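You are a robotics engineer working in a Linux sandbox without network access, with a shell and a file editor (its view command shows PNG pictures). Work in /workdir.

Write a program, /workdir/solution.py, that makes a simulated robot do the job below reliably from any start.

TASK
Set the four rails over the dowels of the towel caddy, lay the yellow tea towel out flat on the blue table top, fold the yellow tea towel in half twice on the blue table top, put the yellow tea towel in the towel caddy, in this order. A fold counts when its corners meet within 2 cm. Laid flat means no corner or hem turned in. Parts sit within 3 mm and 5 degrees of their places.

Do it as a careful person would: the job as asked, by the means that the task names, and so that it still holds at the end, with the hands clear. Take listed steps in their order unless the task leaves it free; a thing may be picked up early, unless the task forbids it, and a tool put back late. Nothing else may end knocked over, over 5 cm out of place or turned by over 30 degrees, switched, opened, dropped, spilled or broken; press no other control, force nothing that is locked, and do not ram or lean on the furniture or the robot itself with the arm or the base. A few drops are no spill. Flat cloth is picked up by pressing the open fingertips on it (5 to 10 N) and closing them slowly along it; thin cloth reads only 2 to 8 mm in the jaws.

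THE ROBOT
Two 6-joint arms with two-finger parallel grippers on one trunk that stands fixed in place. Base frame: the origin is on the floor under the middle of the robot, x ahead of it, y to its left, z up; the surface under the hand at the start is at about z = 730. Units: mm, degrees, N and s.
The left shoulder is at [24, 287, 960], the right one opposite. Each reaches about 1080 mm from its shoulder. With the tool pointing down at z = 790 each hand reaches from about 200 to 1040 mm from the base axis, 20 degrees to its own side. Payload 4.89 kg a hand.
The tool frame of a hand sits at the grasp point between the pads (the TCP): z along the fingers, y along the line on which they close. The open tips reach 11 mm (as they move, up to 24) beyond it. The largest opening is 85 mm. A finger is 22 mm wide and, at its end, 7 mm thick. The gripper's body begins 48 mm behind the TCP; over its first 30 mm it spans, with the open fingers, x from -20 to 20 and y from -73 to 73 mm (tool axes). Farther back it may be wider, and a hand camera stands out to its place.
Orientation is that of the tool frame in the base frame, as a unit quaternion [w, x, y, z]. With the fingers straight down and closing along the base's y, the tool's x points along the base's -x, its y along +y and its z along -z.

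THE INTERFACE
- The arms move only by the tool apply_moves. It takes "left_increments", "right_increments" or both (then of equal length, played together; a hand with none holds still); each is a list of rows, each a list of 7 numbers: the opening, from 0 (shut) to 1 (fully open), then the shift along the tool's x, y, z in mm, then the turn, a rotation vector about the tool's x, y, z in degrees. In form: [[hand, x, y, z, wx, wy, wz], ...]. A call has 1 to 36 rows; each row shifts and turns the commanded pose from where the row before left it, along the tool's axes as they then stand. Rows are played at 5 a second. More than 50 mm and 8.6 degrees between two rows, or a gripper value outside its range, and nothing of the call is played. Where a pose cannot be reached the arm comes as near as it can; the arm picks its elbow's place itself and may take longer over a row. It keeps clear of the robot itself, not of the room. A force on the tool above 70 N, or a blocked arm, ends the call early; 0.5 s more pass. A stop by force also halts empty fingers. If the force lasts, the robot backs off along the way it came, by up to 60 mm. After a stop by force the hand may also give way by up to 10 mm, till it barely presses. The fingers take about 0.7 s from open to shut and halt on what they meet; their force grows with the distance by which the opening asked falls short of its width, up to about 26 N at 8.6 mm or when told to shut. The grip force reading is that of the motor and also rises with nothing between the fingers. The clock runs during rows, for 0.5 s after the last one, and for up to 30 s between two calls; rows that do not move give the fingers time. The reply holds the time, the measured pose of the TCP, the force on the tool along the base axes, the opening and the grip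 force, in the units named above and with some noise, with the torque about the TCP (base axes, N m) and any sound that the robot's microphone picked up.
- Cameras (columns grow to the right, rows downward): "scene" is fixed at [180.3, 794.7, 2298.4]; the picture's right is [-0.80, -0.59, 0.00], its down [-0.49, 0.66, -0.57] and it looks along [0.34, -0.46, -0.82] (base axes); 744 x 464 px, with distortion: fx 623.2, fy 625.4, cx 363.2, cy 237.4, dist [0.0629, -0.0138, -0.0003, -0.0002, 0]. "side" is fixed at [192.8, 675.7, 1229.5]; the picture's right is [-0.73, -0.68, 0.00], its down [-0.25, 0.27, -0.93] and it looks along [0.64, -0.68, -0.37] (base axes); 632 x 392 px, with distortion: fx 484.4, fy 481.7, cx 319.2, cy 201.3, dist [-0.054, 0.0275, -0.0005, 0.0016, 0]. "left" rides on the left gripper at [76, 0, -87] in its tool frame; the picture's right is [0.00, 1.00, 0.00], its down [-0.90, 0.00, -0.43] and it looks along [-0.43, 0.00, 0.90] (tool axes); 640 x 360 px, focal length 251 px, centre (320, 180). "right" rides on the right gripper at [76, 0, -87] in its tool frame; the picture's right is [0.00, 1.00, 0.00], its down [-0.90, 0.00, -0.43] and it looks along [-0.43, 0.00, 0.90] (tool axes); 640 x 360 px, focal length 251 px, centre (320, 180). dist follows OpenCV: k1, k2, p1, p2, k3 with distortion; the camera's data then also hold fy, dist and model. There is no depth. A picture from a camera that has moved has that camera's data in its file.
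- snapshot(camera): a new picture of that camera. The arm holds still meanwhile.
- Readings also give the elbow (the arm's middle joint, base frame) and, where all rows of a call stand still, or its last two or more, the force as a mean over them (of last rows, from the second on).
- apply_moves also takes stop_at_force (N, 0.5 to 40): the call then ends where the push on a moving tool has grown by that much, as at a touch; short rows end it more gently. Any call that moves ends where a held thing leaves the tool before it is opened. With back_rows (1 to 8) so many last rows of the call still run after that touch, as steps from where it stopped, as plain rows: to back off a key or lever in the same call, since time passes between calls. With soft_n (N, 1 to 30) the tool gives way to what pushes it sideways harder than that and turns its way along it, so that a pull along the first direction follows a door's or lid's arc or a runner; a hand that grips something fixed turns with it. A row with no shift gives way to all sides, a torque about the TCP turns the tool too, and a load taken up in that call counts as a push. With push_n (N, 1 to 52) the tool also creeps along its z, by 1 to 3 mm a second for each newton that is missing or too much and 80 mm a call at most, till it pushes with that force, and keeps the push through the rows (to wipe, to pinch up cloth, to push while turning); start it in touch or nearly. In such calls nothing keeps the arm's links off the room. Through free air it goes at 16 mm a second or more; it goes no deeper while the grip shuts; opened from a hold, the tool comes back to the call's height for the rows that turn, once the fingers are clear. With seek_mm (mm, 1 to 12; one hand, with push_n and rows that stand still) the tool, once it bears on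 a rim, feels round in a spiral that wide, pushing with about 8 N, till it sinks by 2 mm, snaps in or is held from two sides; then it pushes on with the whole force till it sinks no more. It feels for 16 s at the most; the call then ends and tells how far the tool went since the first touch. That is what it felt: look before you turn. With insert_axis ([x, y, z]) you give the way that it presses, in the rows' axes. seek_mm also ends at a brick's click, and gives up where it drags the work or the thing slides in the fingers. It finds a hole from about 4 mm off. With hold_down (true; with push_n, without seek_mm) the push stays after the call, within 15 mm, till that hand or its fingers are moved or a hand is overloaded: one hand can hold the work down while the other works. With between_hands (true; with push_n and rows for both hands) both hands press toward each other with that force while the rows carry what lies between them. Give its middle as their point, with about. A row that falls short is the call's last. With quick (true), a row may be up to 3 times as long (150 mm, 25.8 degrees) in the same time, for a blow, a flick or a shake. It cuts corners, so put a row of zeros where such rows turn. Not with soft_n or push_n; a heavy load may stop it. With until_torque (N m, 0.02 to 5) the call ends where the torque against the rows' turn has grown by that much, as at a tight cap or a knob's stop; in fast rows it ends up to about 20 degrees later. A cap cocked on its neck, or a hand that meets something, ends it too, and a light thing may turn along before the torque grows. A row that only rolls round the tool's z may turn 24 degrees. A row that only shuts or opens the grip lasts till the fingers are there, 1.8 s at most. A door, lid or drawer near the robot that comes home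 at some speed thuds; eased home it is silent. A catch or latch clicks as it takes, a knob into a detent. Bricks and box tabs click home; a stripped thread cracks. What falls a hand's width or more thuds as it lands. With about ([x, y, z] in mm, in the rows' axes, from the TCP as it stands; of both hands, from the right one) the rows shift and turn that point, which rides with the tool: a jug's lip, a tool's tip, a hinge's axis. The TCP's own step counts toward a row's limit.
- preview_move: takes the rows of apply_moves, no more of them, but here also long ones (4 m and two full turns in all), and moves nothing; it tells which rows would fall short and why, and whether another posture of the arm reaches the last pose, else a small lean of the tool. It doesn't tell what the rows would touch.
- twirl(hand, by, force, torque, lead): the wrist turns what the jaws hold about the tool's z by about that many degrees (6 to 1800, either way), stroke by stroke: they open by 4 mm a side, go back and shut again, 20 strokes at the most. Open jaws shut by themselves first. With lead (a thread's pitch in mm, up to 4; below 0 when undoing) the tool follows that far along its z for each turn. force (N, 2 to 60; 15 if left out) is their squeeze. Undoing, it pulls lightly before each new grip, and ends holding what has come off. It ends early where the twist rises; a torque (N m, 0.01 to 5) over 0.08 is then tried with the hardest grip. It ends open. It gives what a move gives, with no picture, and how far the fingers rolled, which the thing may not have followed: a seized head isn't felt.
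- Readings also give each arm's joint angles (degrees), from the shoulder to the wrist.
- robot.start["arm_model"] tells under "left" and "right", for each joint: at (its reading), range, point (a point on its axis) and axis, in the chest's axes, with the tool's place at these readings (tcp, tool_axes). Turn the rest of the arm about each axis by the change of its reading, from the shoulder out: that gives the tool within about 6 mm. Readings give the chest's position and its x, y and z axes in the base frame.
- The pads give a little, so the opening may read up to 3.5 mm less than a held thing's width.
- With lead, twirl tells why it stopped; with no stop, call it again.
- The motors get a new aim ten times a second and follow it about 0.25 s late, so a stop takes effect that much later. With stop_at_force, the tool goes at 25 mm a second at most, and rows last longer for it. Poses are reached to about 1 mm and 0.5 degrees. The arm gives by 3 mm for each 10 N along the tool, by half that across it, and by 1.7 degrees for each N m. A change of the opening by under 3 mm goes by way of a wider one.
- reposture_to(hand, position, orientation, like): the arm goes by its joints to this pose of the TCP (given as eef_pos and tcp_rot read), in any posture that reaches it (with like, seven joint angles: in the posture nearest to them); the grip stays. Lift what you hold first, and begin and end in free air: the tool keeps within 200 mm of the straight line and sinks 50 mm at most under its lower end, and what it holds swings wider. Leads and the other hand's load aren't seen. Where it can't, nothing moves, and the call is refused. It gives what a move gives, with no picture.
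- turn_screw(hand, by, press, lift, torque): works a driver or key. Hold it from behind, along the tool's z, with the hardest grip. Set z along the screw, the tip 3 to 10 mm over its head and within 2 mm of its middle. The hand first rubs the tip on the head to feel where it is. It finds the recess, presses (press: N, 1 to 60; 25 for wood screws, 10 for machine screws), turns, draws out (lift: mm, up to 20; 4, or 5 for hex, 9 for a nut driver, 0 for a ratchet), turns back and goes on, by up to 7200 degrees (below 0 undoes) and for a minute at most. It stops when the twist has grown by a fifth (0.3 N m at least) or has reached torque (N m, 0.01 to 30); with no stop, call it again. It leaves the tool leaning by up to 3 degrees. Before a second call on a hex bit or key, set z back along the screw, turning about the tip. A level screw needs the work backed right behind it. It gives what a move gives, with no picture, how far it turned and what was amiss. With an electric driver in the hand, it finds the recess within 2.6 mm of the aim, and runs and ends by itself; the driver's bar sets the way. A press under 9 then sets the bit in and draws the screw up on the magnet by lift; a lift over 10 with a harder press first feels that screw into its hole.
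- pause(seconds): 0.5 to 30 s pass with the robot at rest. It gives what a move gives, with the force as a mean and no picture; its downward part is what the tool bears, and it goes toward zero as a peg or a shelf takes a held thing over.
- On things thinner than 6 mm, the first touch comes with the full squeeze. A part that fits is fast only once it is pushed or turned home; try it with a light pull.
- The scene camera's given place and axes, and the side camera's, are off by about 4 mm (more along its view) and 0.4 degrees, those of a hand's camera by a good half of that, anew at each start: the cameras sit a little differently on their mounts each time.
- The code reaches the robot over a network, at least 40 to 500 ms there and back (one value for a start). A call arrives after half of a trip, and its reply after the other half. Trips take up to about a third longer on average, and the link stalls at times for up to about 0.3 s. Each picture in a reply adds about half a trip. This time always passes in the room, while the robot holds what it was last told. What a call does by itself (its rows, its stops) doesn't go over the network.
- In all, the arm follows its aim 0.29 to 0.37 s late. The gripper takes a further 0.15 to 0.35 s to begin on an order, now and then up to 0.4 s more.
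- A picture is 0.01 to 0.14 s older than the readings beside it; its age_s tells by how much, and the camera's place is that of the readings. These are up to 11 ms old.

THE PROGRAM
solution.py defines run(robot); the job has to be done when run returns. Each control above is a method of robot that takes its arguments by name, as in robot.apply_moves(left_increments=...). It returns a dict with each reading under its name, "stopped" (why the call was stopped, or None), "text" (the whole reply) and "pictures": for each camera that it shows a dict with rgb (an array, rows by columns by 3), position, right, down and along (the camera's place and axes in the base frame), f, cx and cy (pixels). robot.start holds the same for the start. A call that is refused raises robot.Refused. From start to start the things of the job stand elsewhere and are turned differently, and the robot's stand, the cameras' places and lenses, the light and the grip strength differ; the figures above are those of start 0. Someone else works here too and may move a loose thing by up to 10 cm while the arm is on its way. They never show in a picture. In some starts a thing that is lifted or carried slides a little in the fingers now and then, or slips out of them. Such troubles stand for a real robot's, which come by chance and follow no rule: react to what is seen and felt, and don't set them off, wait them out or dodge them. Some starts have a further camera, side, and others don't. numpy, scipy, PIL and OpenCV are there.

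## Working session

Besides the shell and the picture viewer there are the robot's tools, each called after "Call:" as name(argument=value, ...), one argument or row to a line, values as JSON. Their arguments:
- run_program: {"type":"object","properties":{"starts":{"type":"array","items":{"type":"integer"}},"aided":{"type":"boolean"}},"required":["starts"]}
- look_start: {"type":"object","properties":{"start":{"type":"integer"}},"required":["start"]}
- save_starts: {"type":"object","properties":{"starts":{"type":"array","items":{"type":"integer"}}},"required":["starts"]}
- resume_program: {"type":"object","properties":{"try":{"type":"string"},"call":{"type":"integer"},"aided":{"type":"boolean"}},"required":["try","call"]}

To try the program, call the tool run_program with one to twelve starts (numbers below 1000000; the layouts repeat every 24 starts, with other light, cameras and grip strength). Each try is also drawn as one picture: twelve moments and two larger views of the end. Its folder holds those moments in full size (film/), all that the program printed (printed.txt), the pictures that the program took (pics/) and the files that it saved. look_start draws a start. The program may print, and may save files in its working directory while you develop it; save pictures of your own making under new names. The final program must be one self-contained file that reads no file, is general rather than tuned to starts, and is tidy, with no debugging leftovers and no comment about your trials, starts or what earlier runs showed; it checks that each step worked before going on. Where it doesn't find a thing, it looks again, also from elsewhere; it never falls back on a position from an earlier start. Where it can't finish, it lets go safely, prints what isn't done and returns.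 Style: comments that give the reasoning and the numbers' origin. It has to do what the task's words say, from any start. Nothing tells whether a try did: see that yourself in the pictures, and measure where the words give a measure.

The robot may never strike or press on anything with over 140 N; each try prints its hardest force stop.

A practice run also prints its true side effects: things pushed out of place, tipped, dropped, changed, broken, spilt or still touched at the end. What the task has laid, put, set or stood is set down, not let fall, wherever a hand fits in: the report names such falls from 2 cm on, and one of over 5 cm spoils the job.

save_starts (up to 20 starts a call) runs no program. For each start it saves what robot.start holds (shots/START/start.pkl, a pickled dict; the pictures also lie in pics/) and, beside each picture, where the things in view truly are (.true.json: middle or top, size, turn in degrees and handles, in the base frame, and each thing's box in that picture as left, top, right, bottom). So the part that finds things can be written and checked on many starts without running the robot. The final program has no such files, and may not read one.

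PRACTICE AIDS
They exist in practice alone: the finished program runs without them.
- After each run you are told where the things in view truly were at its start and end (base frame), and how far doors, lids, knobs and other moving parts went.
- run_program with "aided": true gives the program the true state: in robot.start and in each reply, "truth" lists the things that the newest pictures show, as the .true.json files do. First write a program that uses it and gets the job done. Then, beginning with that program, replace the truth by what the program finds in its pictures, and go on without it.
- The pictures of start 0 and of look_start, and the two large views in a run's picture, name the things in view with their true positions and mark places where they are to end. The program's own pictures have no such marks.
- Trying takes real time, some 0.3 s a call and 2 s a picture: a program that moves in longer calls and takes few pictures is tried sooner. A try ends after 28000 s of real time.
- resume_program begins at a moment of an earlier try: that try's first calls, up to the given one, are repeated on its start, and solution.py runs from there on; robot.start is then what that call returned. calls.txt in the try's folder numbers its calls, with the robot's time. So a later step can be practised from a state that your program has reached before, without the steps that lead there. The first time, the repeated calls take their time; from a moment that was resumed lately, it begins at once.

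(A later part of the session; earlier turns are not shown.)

View /tmp/m.jpg

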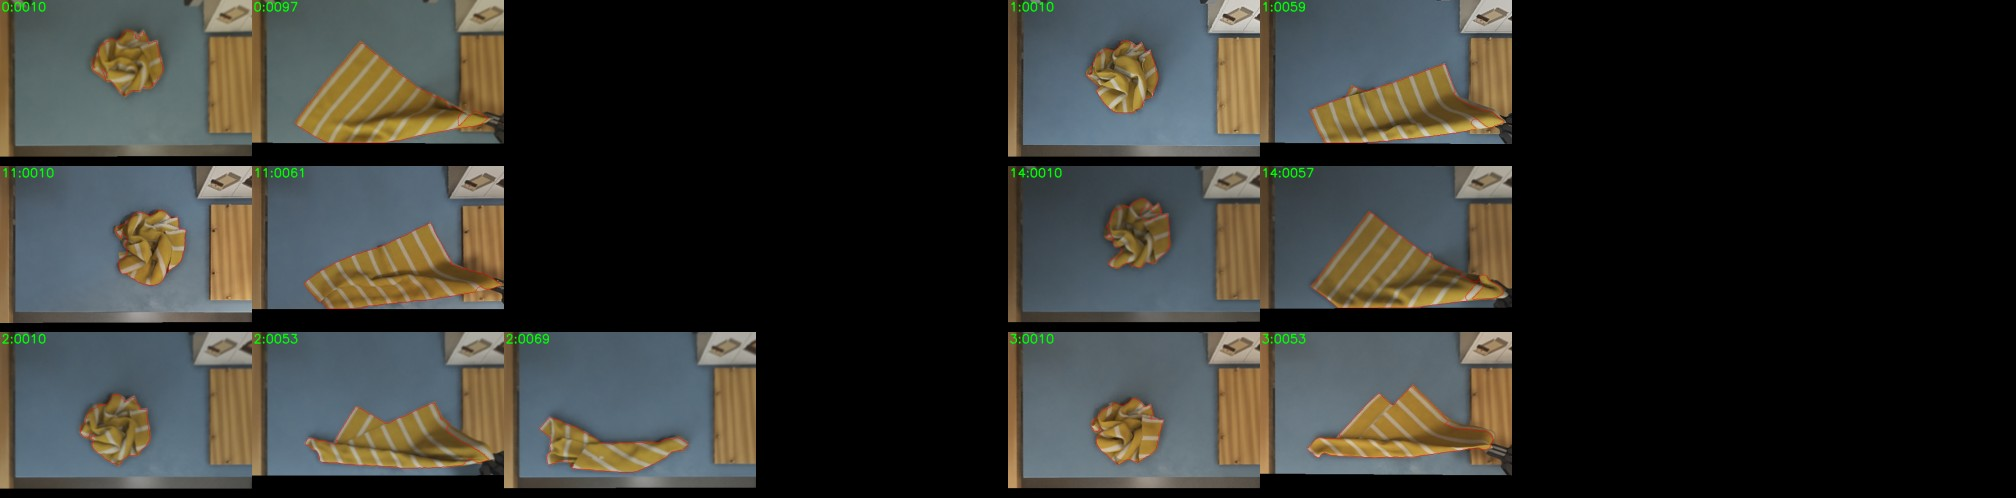

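```bash
cd /workdir && ls dev && cat dev/p1_motion.py && cat dev/mk.sh && cat dev/xlib.py
```

```text
base0.py
cam.py
ex1.py
ex10.py
ex11.py
ex12.py
ex13.py
ex14.py
ex15.py
ex16.py
ex17.py
ex18.py
ex19.py
ex2.py
ex3.py
ex4.py
ex5.py
ex6.py
ex7.py
ex8.py
ex9.py
kin.py
last.sh
mk.sh
mont.py
n.sh
p1_motion.py
p2_vision.py
p3_rails.py
p4_outline.py
p5_towel.py
r.sh
xlib.py
import collections
import contextlib
import copy
import itertools

import numpy as np
import cv2
from scipy import ndimage, optimize
from scipy.spatial.transform import Rotation

HANDS = ("left", "right")
DOWN = np.diag([-1.0, 1.0, -1.0])      # fingers down, closing along the base's y
UP = np.array([0.0, 0.0, 1.0])
FULL_OPENING = 85.0


class Trouble(Exception):
    """A step did not work; the caller looks again and tries anew."""


class Slipped(Trouble):
    """What a hand held has left it."""


def unit(v):
    v = np.asarray(v, float)
    return v / np.linalg.norm(v)


def turn(axis, degrees):
    return Rotation.from_rotvec(unit(axis) * degrees, degrees=True).as_matrix()


def heading(v):
    return np.degrees(np.arctan2(v[1], v[0]))


def direction(degrees):
    return np.array([np.cos(np.radians(degrees)), np.sin(np.radians(degrees))])


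def wrap(degrees, period=360.0):
    return (degrees + period / 2) % period - period / 2


def at(xy, z):
    return np.array([xy[0], xy[1], z], float)


def facing(yaw, tilt=0.0):
    """Tool down with its camera looking along `yaw`, then tipped that way about the closing line."""
    return turn(UP, yaw) @ turn([0, 1, 0], -tilt) @ DOWN


class Arms:
    """Absolute moves for both hands on top of the robot's relative rows."""

    def __init__(self, robot):
        self.robot = robot
        self.now = dict(robot.start)
        self.aim = {h: self.pose(h) for h in HANDS}
        self.opening = {h: FULL_OPENING if self.width(h) > 20 else 0.0 for h in HANDS}
        self.base = {"left": np.array([60., 420, 960]), "right": np.array([60., -420, 960])}

    def pose(self, hand):
        w, x, y, z = self.now[hand + "_tcp_rot"]
        return np.array(self.now[hand + "_eef_pos"]), Rotation.from_quat([x, y, z, w]).as_matrix()

    def width(self, hand):
        return self.now[hand + "_grip_width"]

    def force(self, hand):
        return np.array(self.now[hand + "_contact_force"])

    def stretch(self, hand, p, R):
        """How far upper arm and forearm (817 mm together) must reach for this pose."""
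        side = 1 if hand == "right" else -1
        wrist = np.asarray(p) - 242 * R[:, 2] - self.base[hand]
        plane = np.arctan2(wrist[1], wrist[0]) - side * np.arcsin(134 / np.hypot(*wrist[:2]))
        across = np.array([-np.sin(plane), np.cos(plane), 0])
        return np.linalg.norm(wrist - side * 134 * across - 100 * unit(np.cross(R[:, 2], across)))

    def lean(self, hand, p, R=DOWN, axis=None, limit=795):
        """R, tipped outward (about `axis`, if given) just as far as reaching p calls for."""
        out = np.asarray(p) - self.base[hand]
        outward = np.array([out[1], -out[0], 0.0])
        axis = outward if axis is None else axis * np.sign(axis @ outward)
        choices = [turn(axis, t) @ R for t in range(0, 88, 3)]
        reach = np.array([self.stretch(hand, p, c) for c in choices])
        return choices[int(np.argmax(reach <= max(limit, reach.min())))]

    def send(self, rows, **options):
        reply = self.robot.apply_moves(**{h + "_increments": r for h, r in rows.items()}, **options)
        self.now.update(reply)
        return reply

    def rows(self, routes, step):
        rows = {h: [] for h in routes}
        state = {h: (*self.aim[h], self.opening[h]) for h in routes}
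        for leg in zip(*routes.values()):
            legs, count = {}, 1
            for h, goal in zip(routes, leg):
                goal = list(goal) + [None] * (3 - len(goal))
                p, R, opening = (old if new is None else new for old, new in zip(state[h], goal))
                spin = Rotation.from_matrix(state[h][1].T @ R).as_rotvec(degrees=True)
                shift = np.asarray(p, float) - state[h][0]
                legs[h] = (shift, spin, state[h][1], opening)
                count = max(count, int(np.ceil(np.linalg.norm(shift) / step)), int(np.ceil(np.linalg.norm(spin) / 8.4)))
                state[h] = (np.asarray(p, float), R, opening)
            for h, (shift, spin, R, opening) in legs.items():
                for _ in range(count):
                    rows[h].append([float(v) for v in (opening / FULL_OPENING, *(R.T @ shift / count), *(spin / count))])
                    R = R @ Rotation.from_rotvec(spin / count, degrees=True).as_matrix()
        return rows, state

    def follow(self, routes, step=48.0, rest=0, **options):
        """Play waypoints (position, orientation, opening; None keeps one) for one or both hands."""
        rows, goal = self.rows(routes, step)
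        for h in rows:
            rows[h] += [[rows[h][-1][0]] + [0.0] * 6] * rest
            self.opening[h] = goal[h][2]
        for first in range(0, len(next(iter(rows.values()))), 36):
            reply = self.send({h: r[first:first + 36] for h, r in rows.items()}, **options)
            short = "out of reach" in reply["text"]
            if reply["stopped"] or short:
                break
        for h in routes:
            self.aim[h] = self.pose(h) if short or reply["stopped"] or "push_n" in options else goal[h][:2]
            LOG(h, np.round(goal[h][0], 1), reply[h + "_eef_pos"], reply[h + "_contact_force"], reply[h + "_grip_width"], reply[h + "_grip_force"], reply["time"], N[0], (reply["stopped"] or "")[:70])
        why = reply["stopped"] or ""
        if short:
            raise Trouble([line for line in reply["text"].split("\n") if "out of reach" in line][0])
        if "left the tool" in why:
            raise Slipped(why)
        if why and "as much as was asked" not in why:
            raise Trouble(why)
        return bool(why)

    def go(self, hand, p=None, R=None, opening=None, **options):
        return self.follow({hand: [(p, R, opening)]}, **options)

    def trim(self, hand, p, R, within=0.35):
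        """The arm lands up to 3 mm off its aim; nudge it until the readings agree."""
        for _ in range(4):
            self.aim[hand] = q, Q = self.pose(hand)
            if np.linalg.norm((q - p)[:2]) < within and Rotation.from_matrix(Q.T @ R).magnitude() * 70 < within:
                return
            self.go(hand, p, R)

    def rise(self, hand, z, **options):
        p = self.aim[hand][0]
        self.go(hand, at(p, max(p[2], z)), **options)

    def get_clear(self, hand, z):
        """Open and rise after trouble, whatever else is reported on the way."""
        for _ in range(3):
            with contextlib.suppress(Trouble):
                if self.opening[hand] < 25:
                    self.go(hand, opening=self.width(hand) + 25)
                p, R = self.aim[hand]
                if p[2] < z:
                    self.go(hand, at(p, z), self.lean(hand, at(p, z), R, limit=805))
                return

    def press(self, hand, force, rows=3, **options):
        """Push straight down with this force. Ending early is the normal outcome of a seek."""
        down = [float(v) for v in self.pose(hand)[1].T @ -UP]
        still = [[self.opening[hand] / FULL_OPENING] + [0.0] * 6] * rows
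        reply = self.send({hand: still}, push_n=force, insert_axis=down, **options)
        self.aim[hand] = self.pose(hand)
        LOG(hand, "press", force, options, reply[hand + "_eef_pos"], reply[hand + "_contact_force"], reply["time"], (reply["stopped"] or "")[:80])
cd /workdir; cat dev/p1_motion.py dev/p2_vision.py dev/p3_rails.py $(ls dev/p4*.py dev/p5*.py 2>/dev/null) dev/xlib.py "$@" > solution.py; python3 -m py_compile solution.py
import time
LOGS=[]
def LOG(*a): open("moves.log","a").write(" ".join(map(str,a))+"\n")
Z=730
def things(a,name): return [t for t in a.now['truth'] if t['name']==name]
def snap(a,c):
    r=a.robot.snapshot(camera=c); a.now.update(r); return r['pictures'][c]
def tw(a,c='scene'):
    snap(a,c); t=things(a,'yellow tea towel')
    if not t: snap(a,'scene'); t=things(a,'yellow tea towel')
    t=t[0]; C=np.array(t['own_corners']); print('TOWEL',C.astype(int).tolist(),t['lies_open'],t['top_z'],[round(np.linalg.norm(C[i]-C[i-1])) for i in range(4)],'call',N[0]); return C
N=[0]
class Count:
    def __init__(s,r): s.r=r; s.start=r.start; s.Refused=r.Refused
    def __getattr__(s,k):
        def f(**kw):
            N[0]+=1; return getattr(s.r,k)(**kw)
        return f
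def pinch(a,spots,w=40,force=7,rows=3,lift=40):
    a.follow({h:[(at(p,840),R,w),(at(p,768),)] for h,(p,R) in spots.items()})
    for h,(p,R) in spots.items():
        a.go(h,at(p,735),step=6,stop_at_force=4,rest=0)
        a.follow({h:[(None,None,w*(1-i/rows)) for i in range(rows+1)]},push_n=force)
        a.go(h,a.aim[h][0]+[0,0,8])
    a.follow({h:[(a.aim[h][0]+[0,0,lift],)] for h in spots})
    print('PINCH',[a.width(h) for h in spots])
def drag(a,h,p,q,R=DOWN,force=4,w=0):
    R=a.lean(h,at(p,750),R)
    a.follow({h:[(at(p,840),R,w),(at(p,768),)]})
    a.go(h,at(p,735),step=6,stop_at_force=3,rest=0)
    a.go(h,at(q,a.aim[h][0][2]),step=10,push_n=force)
    a.go(h,a.aim[h][0]+[0,0,60])
def hem_pinch(a,h,E,v,bite,w,rise,force=7,rows=3,yaw=None,lift=30,end=None):
    """E hem point, v outward unit; inner finger `rise` higher than the outer."""
    u=np.array([v[1],-v[0]]); R0=facing(heading(u) if yaw is None else yaw)
    def RR(w): return turn([u[0],u[1],0],-np.degrees(np.arcsin(rise/(max(w,end or w0)+7))))@R0
    w0=w
    R=RR(w); P=at(E-v*(bite-w/2),0)-R[:,2]*20*[1,1,0]
    a.follow({h:[(at(P,820),R,w),(at(P,766),)]})
    a.go(h,at(P,735),step=6,stop_at_force=4,rest=0)
    a.follow({h:[(None,None,w)]*2},push_n=force,rest=3)
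    print('  touch z',a.pose(h)[0][2],'F',a.force(h),'torque',np.array(a.now[h+'_torque'])[:2]@u)
    a.follow({h:[(None,RR(w*(1-i/rows)),w*(1-i/rows)) for i in range(1,rows+1)]},push_n=force)
    z=a.pose(h)[0]; w1=a.width(h)
    a.go(h,a.aim[h][0]+[0,0,lift],R0)
    print('PINCH',(bite,w,rise,force),z,w1,a.width(h))
    return P[:2]
np.set_printoptions(suppress=True,linewidth=200)
def NOTE(*a): open("notes.log","a").write("[%d] "%N[0]+" ".join(map(str,a))+"\n")
def run(robot):
    import traceback
    try: main(Count(robot))
    except Exception as e:
        open("trace.log","w").write(traceback.format_exc()); print("CRASH",repr(e)[:150],N[0])
ST=[None]
def SHOW(view,o):
    z=TABLE+3
    img=np.stack([view.read(view.rgb[...,k],o.plan,z) for k in (2,1,0)],-1).astype(np.uint8)
    img[o.mask & ~ndimage.binary_erosion(o.mask)]=(0,0,255)
    cv2.imwrite("o%04d.png"%N[0],img[::-1,::-1])
def TRUTH(tag,cam=None):
    a=ST[0].arms
    if 'truth' not in a.now: return
    if cam: snap(a,cam)
    t=things(a,'yellow tea towel')
    if not t: return NOTE('TRUE',tag,'unseen')
    t=t[0]; C=np.array(t['own_corners'])
    NOTE('TRUE',tag,str(C.astype(int).tolist()).replace(' ',''),t['lies_open'],t['top_z'],[round(np.linalg.norm(C[i]-C[i-1])) for i in range(4)])
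    return C
def SNAP(c=None):
    a=ST[0].arms; snap(a,c if c else 'side' if 'side' in a.robot.start['pictures'] else 'scene')
def begin(robot):
    st=Station(robot); ST[0]=st
    st.park('left'); st.find_caddy(); st.park('right'); return st
def SHOW2(view,mask,tip):
    img=view.rgb[...,::-1].astype(np.uint8).copy(); img[mask & ~ndimage.binary_erosion(mask)]=(0,0,255)
    if tip is not None: cv2.circle(img,tuple(int(v) for v in view.pixel(tip[:2],tip[2])),5,(0,255,0),1)
    cv2.imwrite("h%04d.png"%N[0],img[::-1,::-1])
```

```bash
cd /workdir && cat dev/p4_outline.py dev/p5_towel.py dev/ex19.py
```

```text
# ---------------------------------------------------------------- seeing the towel

Corner = collections.namedtuple("Corner", "tip inward")


def largest_part(mask, weight=None):
    labels, count = ndimage.label(mask)
    sizes = ndimage.sum(mask if weight is None else weight, labels, np.arange(1, count + 1))
    return labels == 1 + np.argmax(sizes) if count else mask


def within(mask, radius):
    return ndimage.distance_transform_edt(~mask) <= radius if mask.any() else mask


class Top:
    """The free part of the blue table top, left of the caddy, as seen from above."""

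    CELL = 2.0

    def __init__(self, view, middle, right):
        self.low = np.array([middle[0] - 400, right])
        plan = grid(self.low, middle + [300, 520], self.CELL)
        redness, yellowness = view.read(view.redness, plan, TABLE), view.read(view.yellowness, plan, TABLE)
        blue = largest_part(ndimage.binary_opening((redness + yellowness < 0.2) & view.sees(plan, TABLE), iterations=3))
        if blue.mean() < 0.15:
            raise Trouble("the blue table top is not to be seen")
        self.right = right
        self.near = np.percentile(np.where(blue, plan[..., 0], np.inf).min(0)[blue.any(0)], 30)
        self.left = np.percentile(np.where(blue, plan[..., 1], -np.inf).max(1)[blue.any(1)], 70)
        inside = (plan[..., 0] > self.near + 3) & (plan[..., 1] < self.left - 6)
        self.free = inside & ndimage.binary_fill_holes(within(yellowness > 0.5, 8) | blue)
        self.free &= ~within(inside & ~self.free, 2)

    def covers(self, xy):
        return ndimage.map_coordinates(self.free, np.moveaxis((xy - self.low) / self.CELL, -1, 0), order=0)

    def towel_in(self, view, distance):
        """Which pixels show the towel, when it is about this far from the camera."""
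        pixels = grid((0, 0), view.clear.shape, 1.0)[..., ::-1]
        on_blue = self.covers(view.ground(pixels, TABLE)) & (view.ray(pixels)[..., 2] < 0)
        # Before the blue top, what is warm and bright and lies beside the yellow is one of the white stripes.
        # Elsewhere only the yellow itself tells the towel from wood, floor and paper.
        yellow = (view.yellowness > np.where(on_blue, 0.5, 0.72)) & (view.redness > 0.1) & (view.clear > 0)
        yellow = ndimage.binary_opening(yellow, iterations=2)
        stripe = 14 * view.f / distance
        white = on_blue & (view.yellowness + view.redness > 0.25) & (view.light + view.redness > 0.33)
        bridged = ~within(~within(yellow, stripe), stripe)
        mask = (bridged | (white & within(yellow, 1.8 * stripe))) & (view.clear > 0)
        return ndimage.binary_fill_holes(largest_part(mask, yellow))


def hanging_corner(view, mask, under, bite):
    """Where to grip the lowest corner of a towel that hangs `under` this xy, or None.

    One view gives only the ray; the point is where that ray passes the line the towel hangs on.
    """
    rays = view.ray(np.argwhere(mask)[:, ::-1])
    ahead = under - view.position[:2]
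    points = view.position + rays * (ahead @ ahead / (rays[:, :2] @ ahead))[:, None]
    points = points[np.linalg.norm(points[:, :2] - under, axis=1) < 160]
    if len(points) < 100:
        return None
    tip = points[np.argmin(points[:, 2])]
    near = points[np.linalg.norm(points - tip, axis=1) < 1.5 * bite]
    return tip + bite * unit(near.mean(0) - tip + UP)


def crossing(starts, points):
    """The point nearest to the rays from `starts` through `points`, and by how much they miss it."""
    flatten = [np.eye(3) - np.outer(unit(p - s), unit(p - s)) for s, p in zip(starts, points)]
    point = np.linalg.solve(sum(flatten), sum(F @ s for F, s in zip(flatten, starts)))
    return point, max(np.linalg.norm(F @ (point - s)) for F, s in zip(flatten, starts))


class Outline:
    """The lying towel as one view shows it, drawn on the plane at height z."""

    CELL = 1.5

    def __init__(self, view, top, z=TABLE + 3):
        self.plan = plan = grid((top.near - 90, top.right - 300), (top.near + 530, top.left + 200), self.CELL)
        mask = top.towel_in(view, 1.1 * (view.position[2] - z))
        self.mask = largest_part(view.read(mask, plan, z) > 0.5)
        self.yellowness, self.light = (view.read(a, plan, z) for a in (view.yellowness, view.light))
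        self.points = plan[self.mask]
        self.area = len(self.points) * self.CELL ** 2
        self.whole = not (within(self.mask, 3) & ~view.sees(plan, z)).any()
        self.rim = plan[self.mask & ~ndimage.binary_erosion(self.mask)]

    def corner(self, outward):
        """The tip that stands out farthest this way, and the way in from it."""
        tip = self.rim[np.argmax(self.rim @ outward)]
        near = self.points[np.linalg.norm(self.points - tip, axis=1) < 55]
        return Corner(tip, unit(near.mean(0) - tip))

    def lengthwise(self, xy, radius):
        """Heading of the towel's long hems around xy: they cross the stripes."""
        inside = ndimage.binary_erosion(self.mask, iterations=4) & (np.linalg.norm(self.plan - xy, axis=-1) < radius)
        dx, dy = (ndimage.gaussian_filter(self.yellowness, 1.5, order=o)[inside] for o in ((1, 0), (0, 1)))
        return np.degrees(np.angle(np.sum((dx + 1j * dy) ** 2))) / 2

    def box(self):
        """Middle, heading of the longer side, and (length, width) of the smallest rectangle around it."""
        middle, size, angle = cv2.minAreaRect(self.rim.astype(np.float32))
        return np.array(middle), angle + (90 if size[1] > size[0] else 0), np.sort(size)[::-1]


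# ---------------------------------------------------------------- handling the towel

TIPS = 24.0                            # the shut fingertips end this far beyond the TCP
BITE = 22.0                            # a corner is pinched this far in from its tip
THINNEST = 0.85                        # shut on nothing, the jaws read less than this
TOWARD = {"left": -90.0, "right": 90.0}          # the yaw at which a hand's camera looks at the other hand


class Cloth:
    """Looking at the towel, pinching it and smoothing it. Places are those of the fingertips."""

    def __init__(self, station):
        self.station, self.arms = station, station.arms
        caddy = station.caddy
        right = caddy[1] + np.abs(rotation2(caddy[2])[1]) @ BOARD / 2
        middle = np.array([caddy[0], right + 320])
        self.top = Top(station.look("left", middle, 600), middle, right)
        self.near, self.right, self.left = self.top.near, self.top.right, self.top.left

    def outline(self, view):
        o = Outline(view, self.top)
        SHOW(view, o)
        return o

    def survey(self):
        """The whole towel, seen by the left hand."""
        middle = np.array([self.near + 190, (self.right + self.left) / 2])
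        for offset, height in (((0, 0), 600), ((80, 0), 680), ((0, -280), 640), ((-60, 200), 640)):
            outline = self.outline(self.station.look("left", middle + offset, height))
            if outline.area > 0.06 * TOWEL.prod() and outline.whole:
                return outline
        raise Trouble("the towel is not to be seen")

    def reach(self, hand, xy, height, R, axis=None):
        """The waypoint that puts the fingertips `height` over the table at xy, leaning R if it must."""
        tips = at(xy, TABLE + height)
        R = self.arms.lean(hand, tips - TIPS * R[:, 2], R, axis)
        return tips - TIPS * R[:, 2], R

    def tips(self, hand):
        p, R = self.arms.aim[hand]
        return p + TIPS * R[:, 2] - TABLE * UP

    def carry(self, step=30, **routes):
        """Move what the hands hold through waypoints (xy, height, orientation)."""
        self.arms.follow({h: [self.reach(h, *w) for w in route] for h, route in routes.items()}, step=step)
        self.check_hold(*routes)

    def check_hold(self, *hands):
        # Shut on nothing the jaws read under 0.8 mm, on a single layer's pleat over 2.
        if min(self.arms.width(h) for h in hands) < THINNEST:
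            raise Slipped("the towel is not in the fingers")

    def pinch(self, hand, xy, yaw, opening=45.0, over=70):
        """Press the open fingertips on the cloth and shut them slowly along it."""
        arms = self.arms
        # Both fingers must touch, so the hand may lean about the closing line only.
        p, R = self.reach(hand, xy, 0, facing(yaw), axis=facing(yaw)[:, 1])
        arms.follow({hand: [(at(p, max(p[2] + over, min(arms.aim[hand][0][2], p[2] + 140))), R, opening), (p + over * UP,)]})
        arms.go(hand, p - 20 * UP, step=6, stop_at_force=4)
        down = [float(v) for v in R.T @ -UP]
        arms.follow({hand: [(None, None, opening * k / 3) for k in (3, 2, 1, 0)]}, push_n=7, insert_axis=down)
        arms.go(hand, arms.aim[hand][0] + 12 * UP, R)
        NOTE("pinch", hand, np.round(xy), round(yaw), arms.width(hand))
        self.check_hold(hand)

    def let_go(self, *hands, away=(0, 0), opening=40.0):
        arms = self.arms
        arms.follow({h: [(None, None, opening), (arms.aim[h][0] + at(away, 0),), (arms.aim[h][0] + at(away, 110),)] for h in hands}, step=24)

    def smooth(self, xy, shift, hand="left"):
        """Press the shut fingers lightly on the cloth and draw it along."""
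        arms = self.arms
        p, R = self.reach(hand, xy + shift, 0, DOWN)
        p = p - at(shift, 0)
        arms.follow({hand: [(p + 90 * UP, R, 0.0), (p + 25 * UP,)]})
        arms.go(hand, p - 15 * UP, step=6, stop_at_force=3)
        arms.go(hand, arms.aim[hand][0] + at(shift, 0), step=12, push_n=4, insert_axis=[float(v) for v in R.T @ -UP])
        arms.go(hand, arms.aim[hand][0] + 90 * UP)

    def stretch(self, span):
        """Part the hands until the cloth between them is taut; tells how far apart they got."""
        arms = self.arms
        apart = self.tips("left") - self.tips("right")
        shift = unit(apart) * (span - np.linalg.norm(apart)) / 2
        arms.follow({h: [(arms.aim[h][0] + s * shift,)] for h, s in zip(HANDS, (1, -1))}, step=5, stop_at_force=2.5)
        self.check_hold(*HANDS)
        NOTE("stretch", span, np.linalg.norm(self.tips("left") - self.tips("right")).round(), arms.force("left"), arms.force("right"))
        return np.linalg.norm(self.tips("left") - self.tips("right"))


class Spreader:
    """Finds two corners of a long hem by letting the towel hang: its lowest point is always a corner."""

    def __init__(self, cloth):
        self.cloth, self.arms, self.station = cloth, cloth.arms, cloth.station
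        self.R = {}                            # how each hand is turned while it holds the towel

    def eye(self, hand, under, yaw):
        """Look at what hangs `under` this xy from 300 mm away and 30 degrees above, so that the blue top lies behind it."""
        R = facing(yaw, 52)
        camera = at(under - 300 * direction(yaw), TABLE + 240)
        self.arms.go(hand, camera - R @ [76, 0, -87], R, FULL_OPENING, rest=2)
        view = self.station.view(hand)
        mask = self.cloth.top.towel_in(view, 340)
        point = hanging_corner(view, mask, under, BITE)
        SHOW2(view, mask, point)
        return view.position, point

    def hang(self, holder, under, height, step=20):
        self.cloth.carry(**{holder: [(under, height, self.R[holder])]}, step=step)

    def find_lowest(self, holder, taker, under, yaw):
        """Bring the lowest corner close over the table and find it in two views; None if they disagree."""
        for _ in range(5):
            first, seen = self.eye(taker, under, yaw - 18)
            if seen is not None and abs(seen[2] - TABLE - 85) < 30:
                break
            height = self.cloth.tips(holder)[2] - (110 if seen is None else seen[2] - TABLE - 85)
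            if not 200 < height < 700:
                raise Trouble("the hanging towel is not to be seen")
            self.hang(holder, under, height)
        second, again = self.eye(taker, under, yaw + 18)
        if seen is None or again is None:
            return None
        point, miss = crossing((first, second), (seen, again))
        NOTE("tip", point.round(), "miss", round(miss, 1), "length", round(self.cloth.tips(holder)[2] + TABLE - point[2])); TRUTH("hang")
        return point if miss < 6 and np.linalg.norm(point[:2] - under) < 130 and point[2] > TABLE + 30 else None

    def take_lowest(self, holder, taker):
        """Hang the towel from one hand and grip its lowest corner with the other; returns the drop between them."""
        cloth, arms = self.cloth, self.arms
        under = np.array([cloth.near + 145, cloth.right + (180 if holder == "left" else 130)])
        start = cloth.tips(holder)
        cloth.carry(**{holder: [(start[:2], max(start[2], 300), self.R[holder]), (under, 630, self.R[holder])]}, step=40)
        for swing in (0, 25, -22, 10):
            yaw = (40 if taker == "right" else -10) + swing
            point = self.find_lowest(holder, taker, under, yaw)
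            if point is None:
                continue
            lift = max(TABLE + 75 - point[2], 0)           # room for the camera under the taking hand
            if lift > 3:
                self.hang(holder, under, cloth.tips(holder)[2] + lift, step=10)
            R = self.R[taker] = facing(yaw, 65)
            grip = point + lift * UP + 2 * R[:, 2]
            arms.follow({taker: [(grip - 130 * R[:, 2], R), (grip - 60 * R[:, 2],)]})
            arms.go(taker, grip, step=12)
            SNAP(taker)
            arms.go(taker, opening=0)
            NOTE("took", taker, arms.width(taker))
            if THINNEST < arms.width(taker) < 6:
                return cloth.tips(holder)[2] + TABLE - grip[2]
            arms.follow({taker: [(None, None, FULL_OPENING), (grip - 130 * R[:, 2],)]})
        raise Trouble("the hanging corner could not be gripped")

    def both(self, x, y, span, *heights):
        self.cloth.carry(**{h: [((x, y + s * span / 2), z, self.R[h])] for h, s, z in zip(HANDS, (1, -1), heights * 2)})

    def diagonal(self, y):
        """From any heap to two opposite corners in the hands; returns how far apart these are."""
        cloth, arms = self.cloth, self.arms
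        outline = cloth.survey()
        corner = outline.corner(unit(np.array([cloth.near + 135, cloth.right + 250]) - outline.points.mean(0) + [1, 0]))
        yaw = wrap(heading(corner.inward) + 90, 180)
        cloth.pinch("left", corner.tip + 30 * corner.inward, yaw)
        self.R["left"] = facing(yaw)
        holder, taker = HANDS
        for round_ in range(4):
            drop = self.take_lowest(holder, taker)
            self.both(cloth.near + 180, y, max(drop - 70, 220), 350)
            span = cloth.stretch(600) if drop > 440 and round_ else 0
            if span > 490:
                return span
            self.both(cloth.near + 180, y, max(0.6 * drop, 220), 250)
            p, R = arms.aim[holder]
            arms.follow({holder: [(None, None, 60), (p - 60 * R[:, 2],), (p - 120 * R[:, 2] + 60 * UP,)]})
            holder, taker = taker, holder
        raise Trouble("two opposite corners were not found")

    def hem(self):
        """From two opposite corners to the two ends of a long hem, by way of the table."""
        cloth, both = self.cloth, self.both
        y = cloth.right + 300
        span = self.diagonal(y - 50)
        TRUTH("diagonal")
        both(cloth.near + 340, y, span - 25, 320)
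        both(cloth.near + 335, y, span - 25, 250)
        self.R["left"] = facing(-10, 30)
        both(cloth.near + 100, y, span - 35, 20, 140)
        cloth.let_go("left", away=(0, 30))
        flaps = cloth.outline(self.station.look("left", np.array([cloth.near + 220, y + 60]), 560))
        corner = flaps.corner(direction(30))
        apart = np.linalg.norm(corner.tip - cloth.tips("right")[:2])
        NOTE("flap", corner.tip.round(), round(apart), round(heading(corner.inward))); TRUTH("flaps")
        if corner.tip[0] < cloth.near + 190 or not 320 < apart < 490:
            raise Trouble("the far corner of the long hem does not lie open")
        cloth.pinch("left", corner.tip + BITE * corner.inward, heading(corner.inward) + 90)
        self.R["left"] = facing(-90, 25)
        both(cloth.near + 200, y - 50, 300, 300)
        both(cloth.near + 220, y + 10, 370, 420)
        span = cloth.stretch(500)
        TRUTH("hem")
        if not 380 < span < 495:
            raise Trouble("the hands do not hold the two ends of a long hem")
        return span

    def run(self):
        cloth, both = self.cloth, self.both
        span = self.hem() - 15
        y = cloth.right + 310
        both(cloth.near + 260, y, span, 370)
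        both(cloth.near + 250, y, span, 320)
        self.R["right"] = facing(50, 15)
        both(cloth.near + 45, y, span, 130)
        both(cloth.near + 110, y, span, 20)
        cloth.let_go(*HANDS)
        self.station.park("right")
        outline = cloth.survey()
        corners = {"left": outline.corner(direction(45)), "right": outline.corner(direction(-45))}
        hem = corners["left"].tip - corners["right"].tip
        NOTE("far", corners["right"].tip.round(), corners["left"].tip.round(), np.linalg.norm(hem).round()); TRUTH("pass1")
        if not 440 < np.linalg.norm(hem) < 515:
            raise Trouble("the far corners do not lie open")
        along = unit(hem)
        for hand, side in (("right", 1), ("left", -1)):
            cloth.pinch(hand, corners[hand].tip + 20 * side * along + 10 * across(along), heading(along) + 180, opening=40)
        self.R = {h: facing(-90) for h in HANDS}
        y = cloth.right + 315
        both(cloth.near + 230, y, 420, 200)
        both(cloth.near + 260, y, 420, 400)
        span = cloth.stretch(500) - 10
        TRUTH("hem2")
        both(cloth.near + 365, y, span, 380)
        both(cloth.near + 360, y, span, 325)
        self.R = {h: turn([0, 1, 0], -45) @ facing(-90) for h in HANDS}
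        both(cloth.near + 220, y, span, 215)
        both(cloth.near + 45, y, span, 14)
        cloth.let_go(*HANDS, away=(-70, 0), opening=20)
        self.station.park("right")
def main(robot):
    st=begin(robot); c=Cloth(st)
    Spreader(c).run()
    o=c.survey(); TRUTH('laid')
    for d in (45,-45):
        t=o.corner(direction(d)); c.smooth(t.tip+45*t.inward, np.array([max(c.near+372-t.tip[0],10),d/5]))
    o=c.survey(); TRUTH('smoothed')
```

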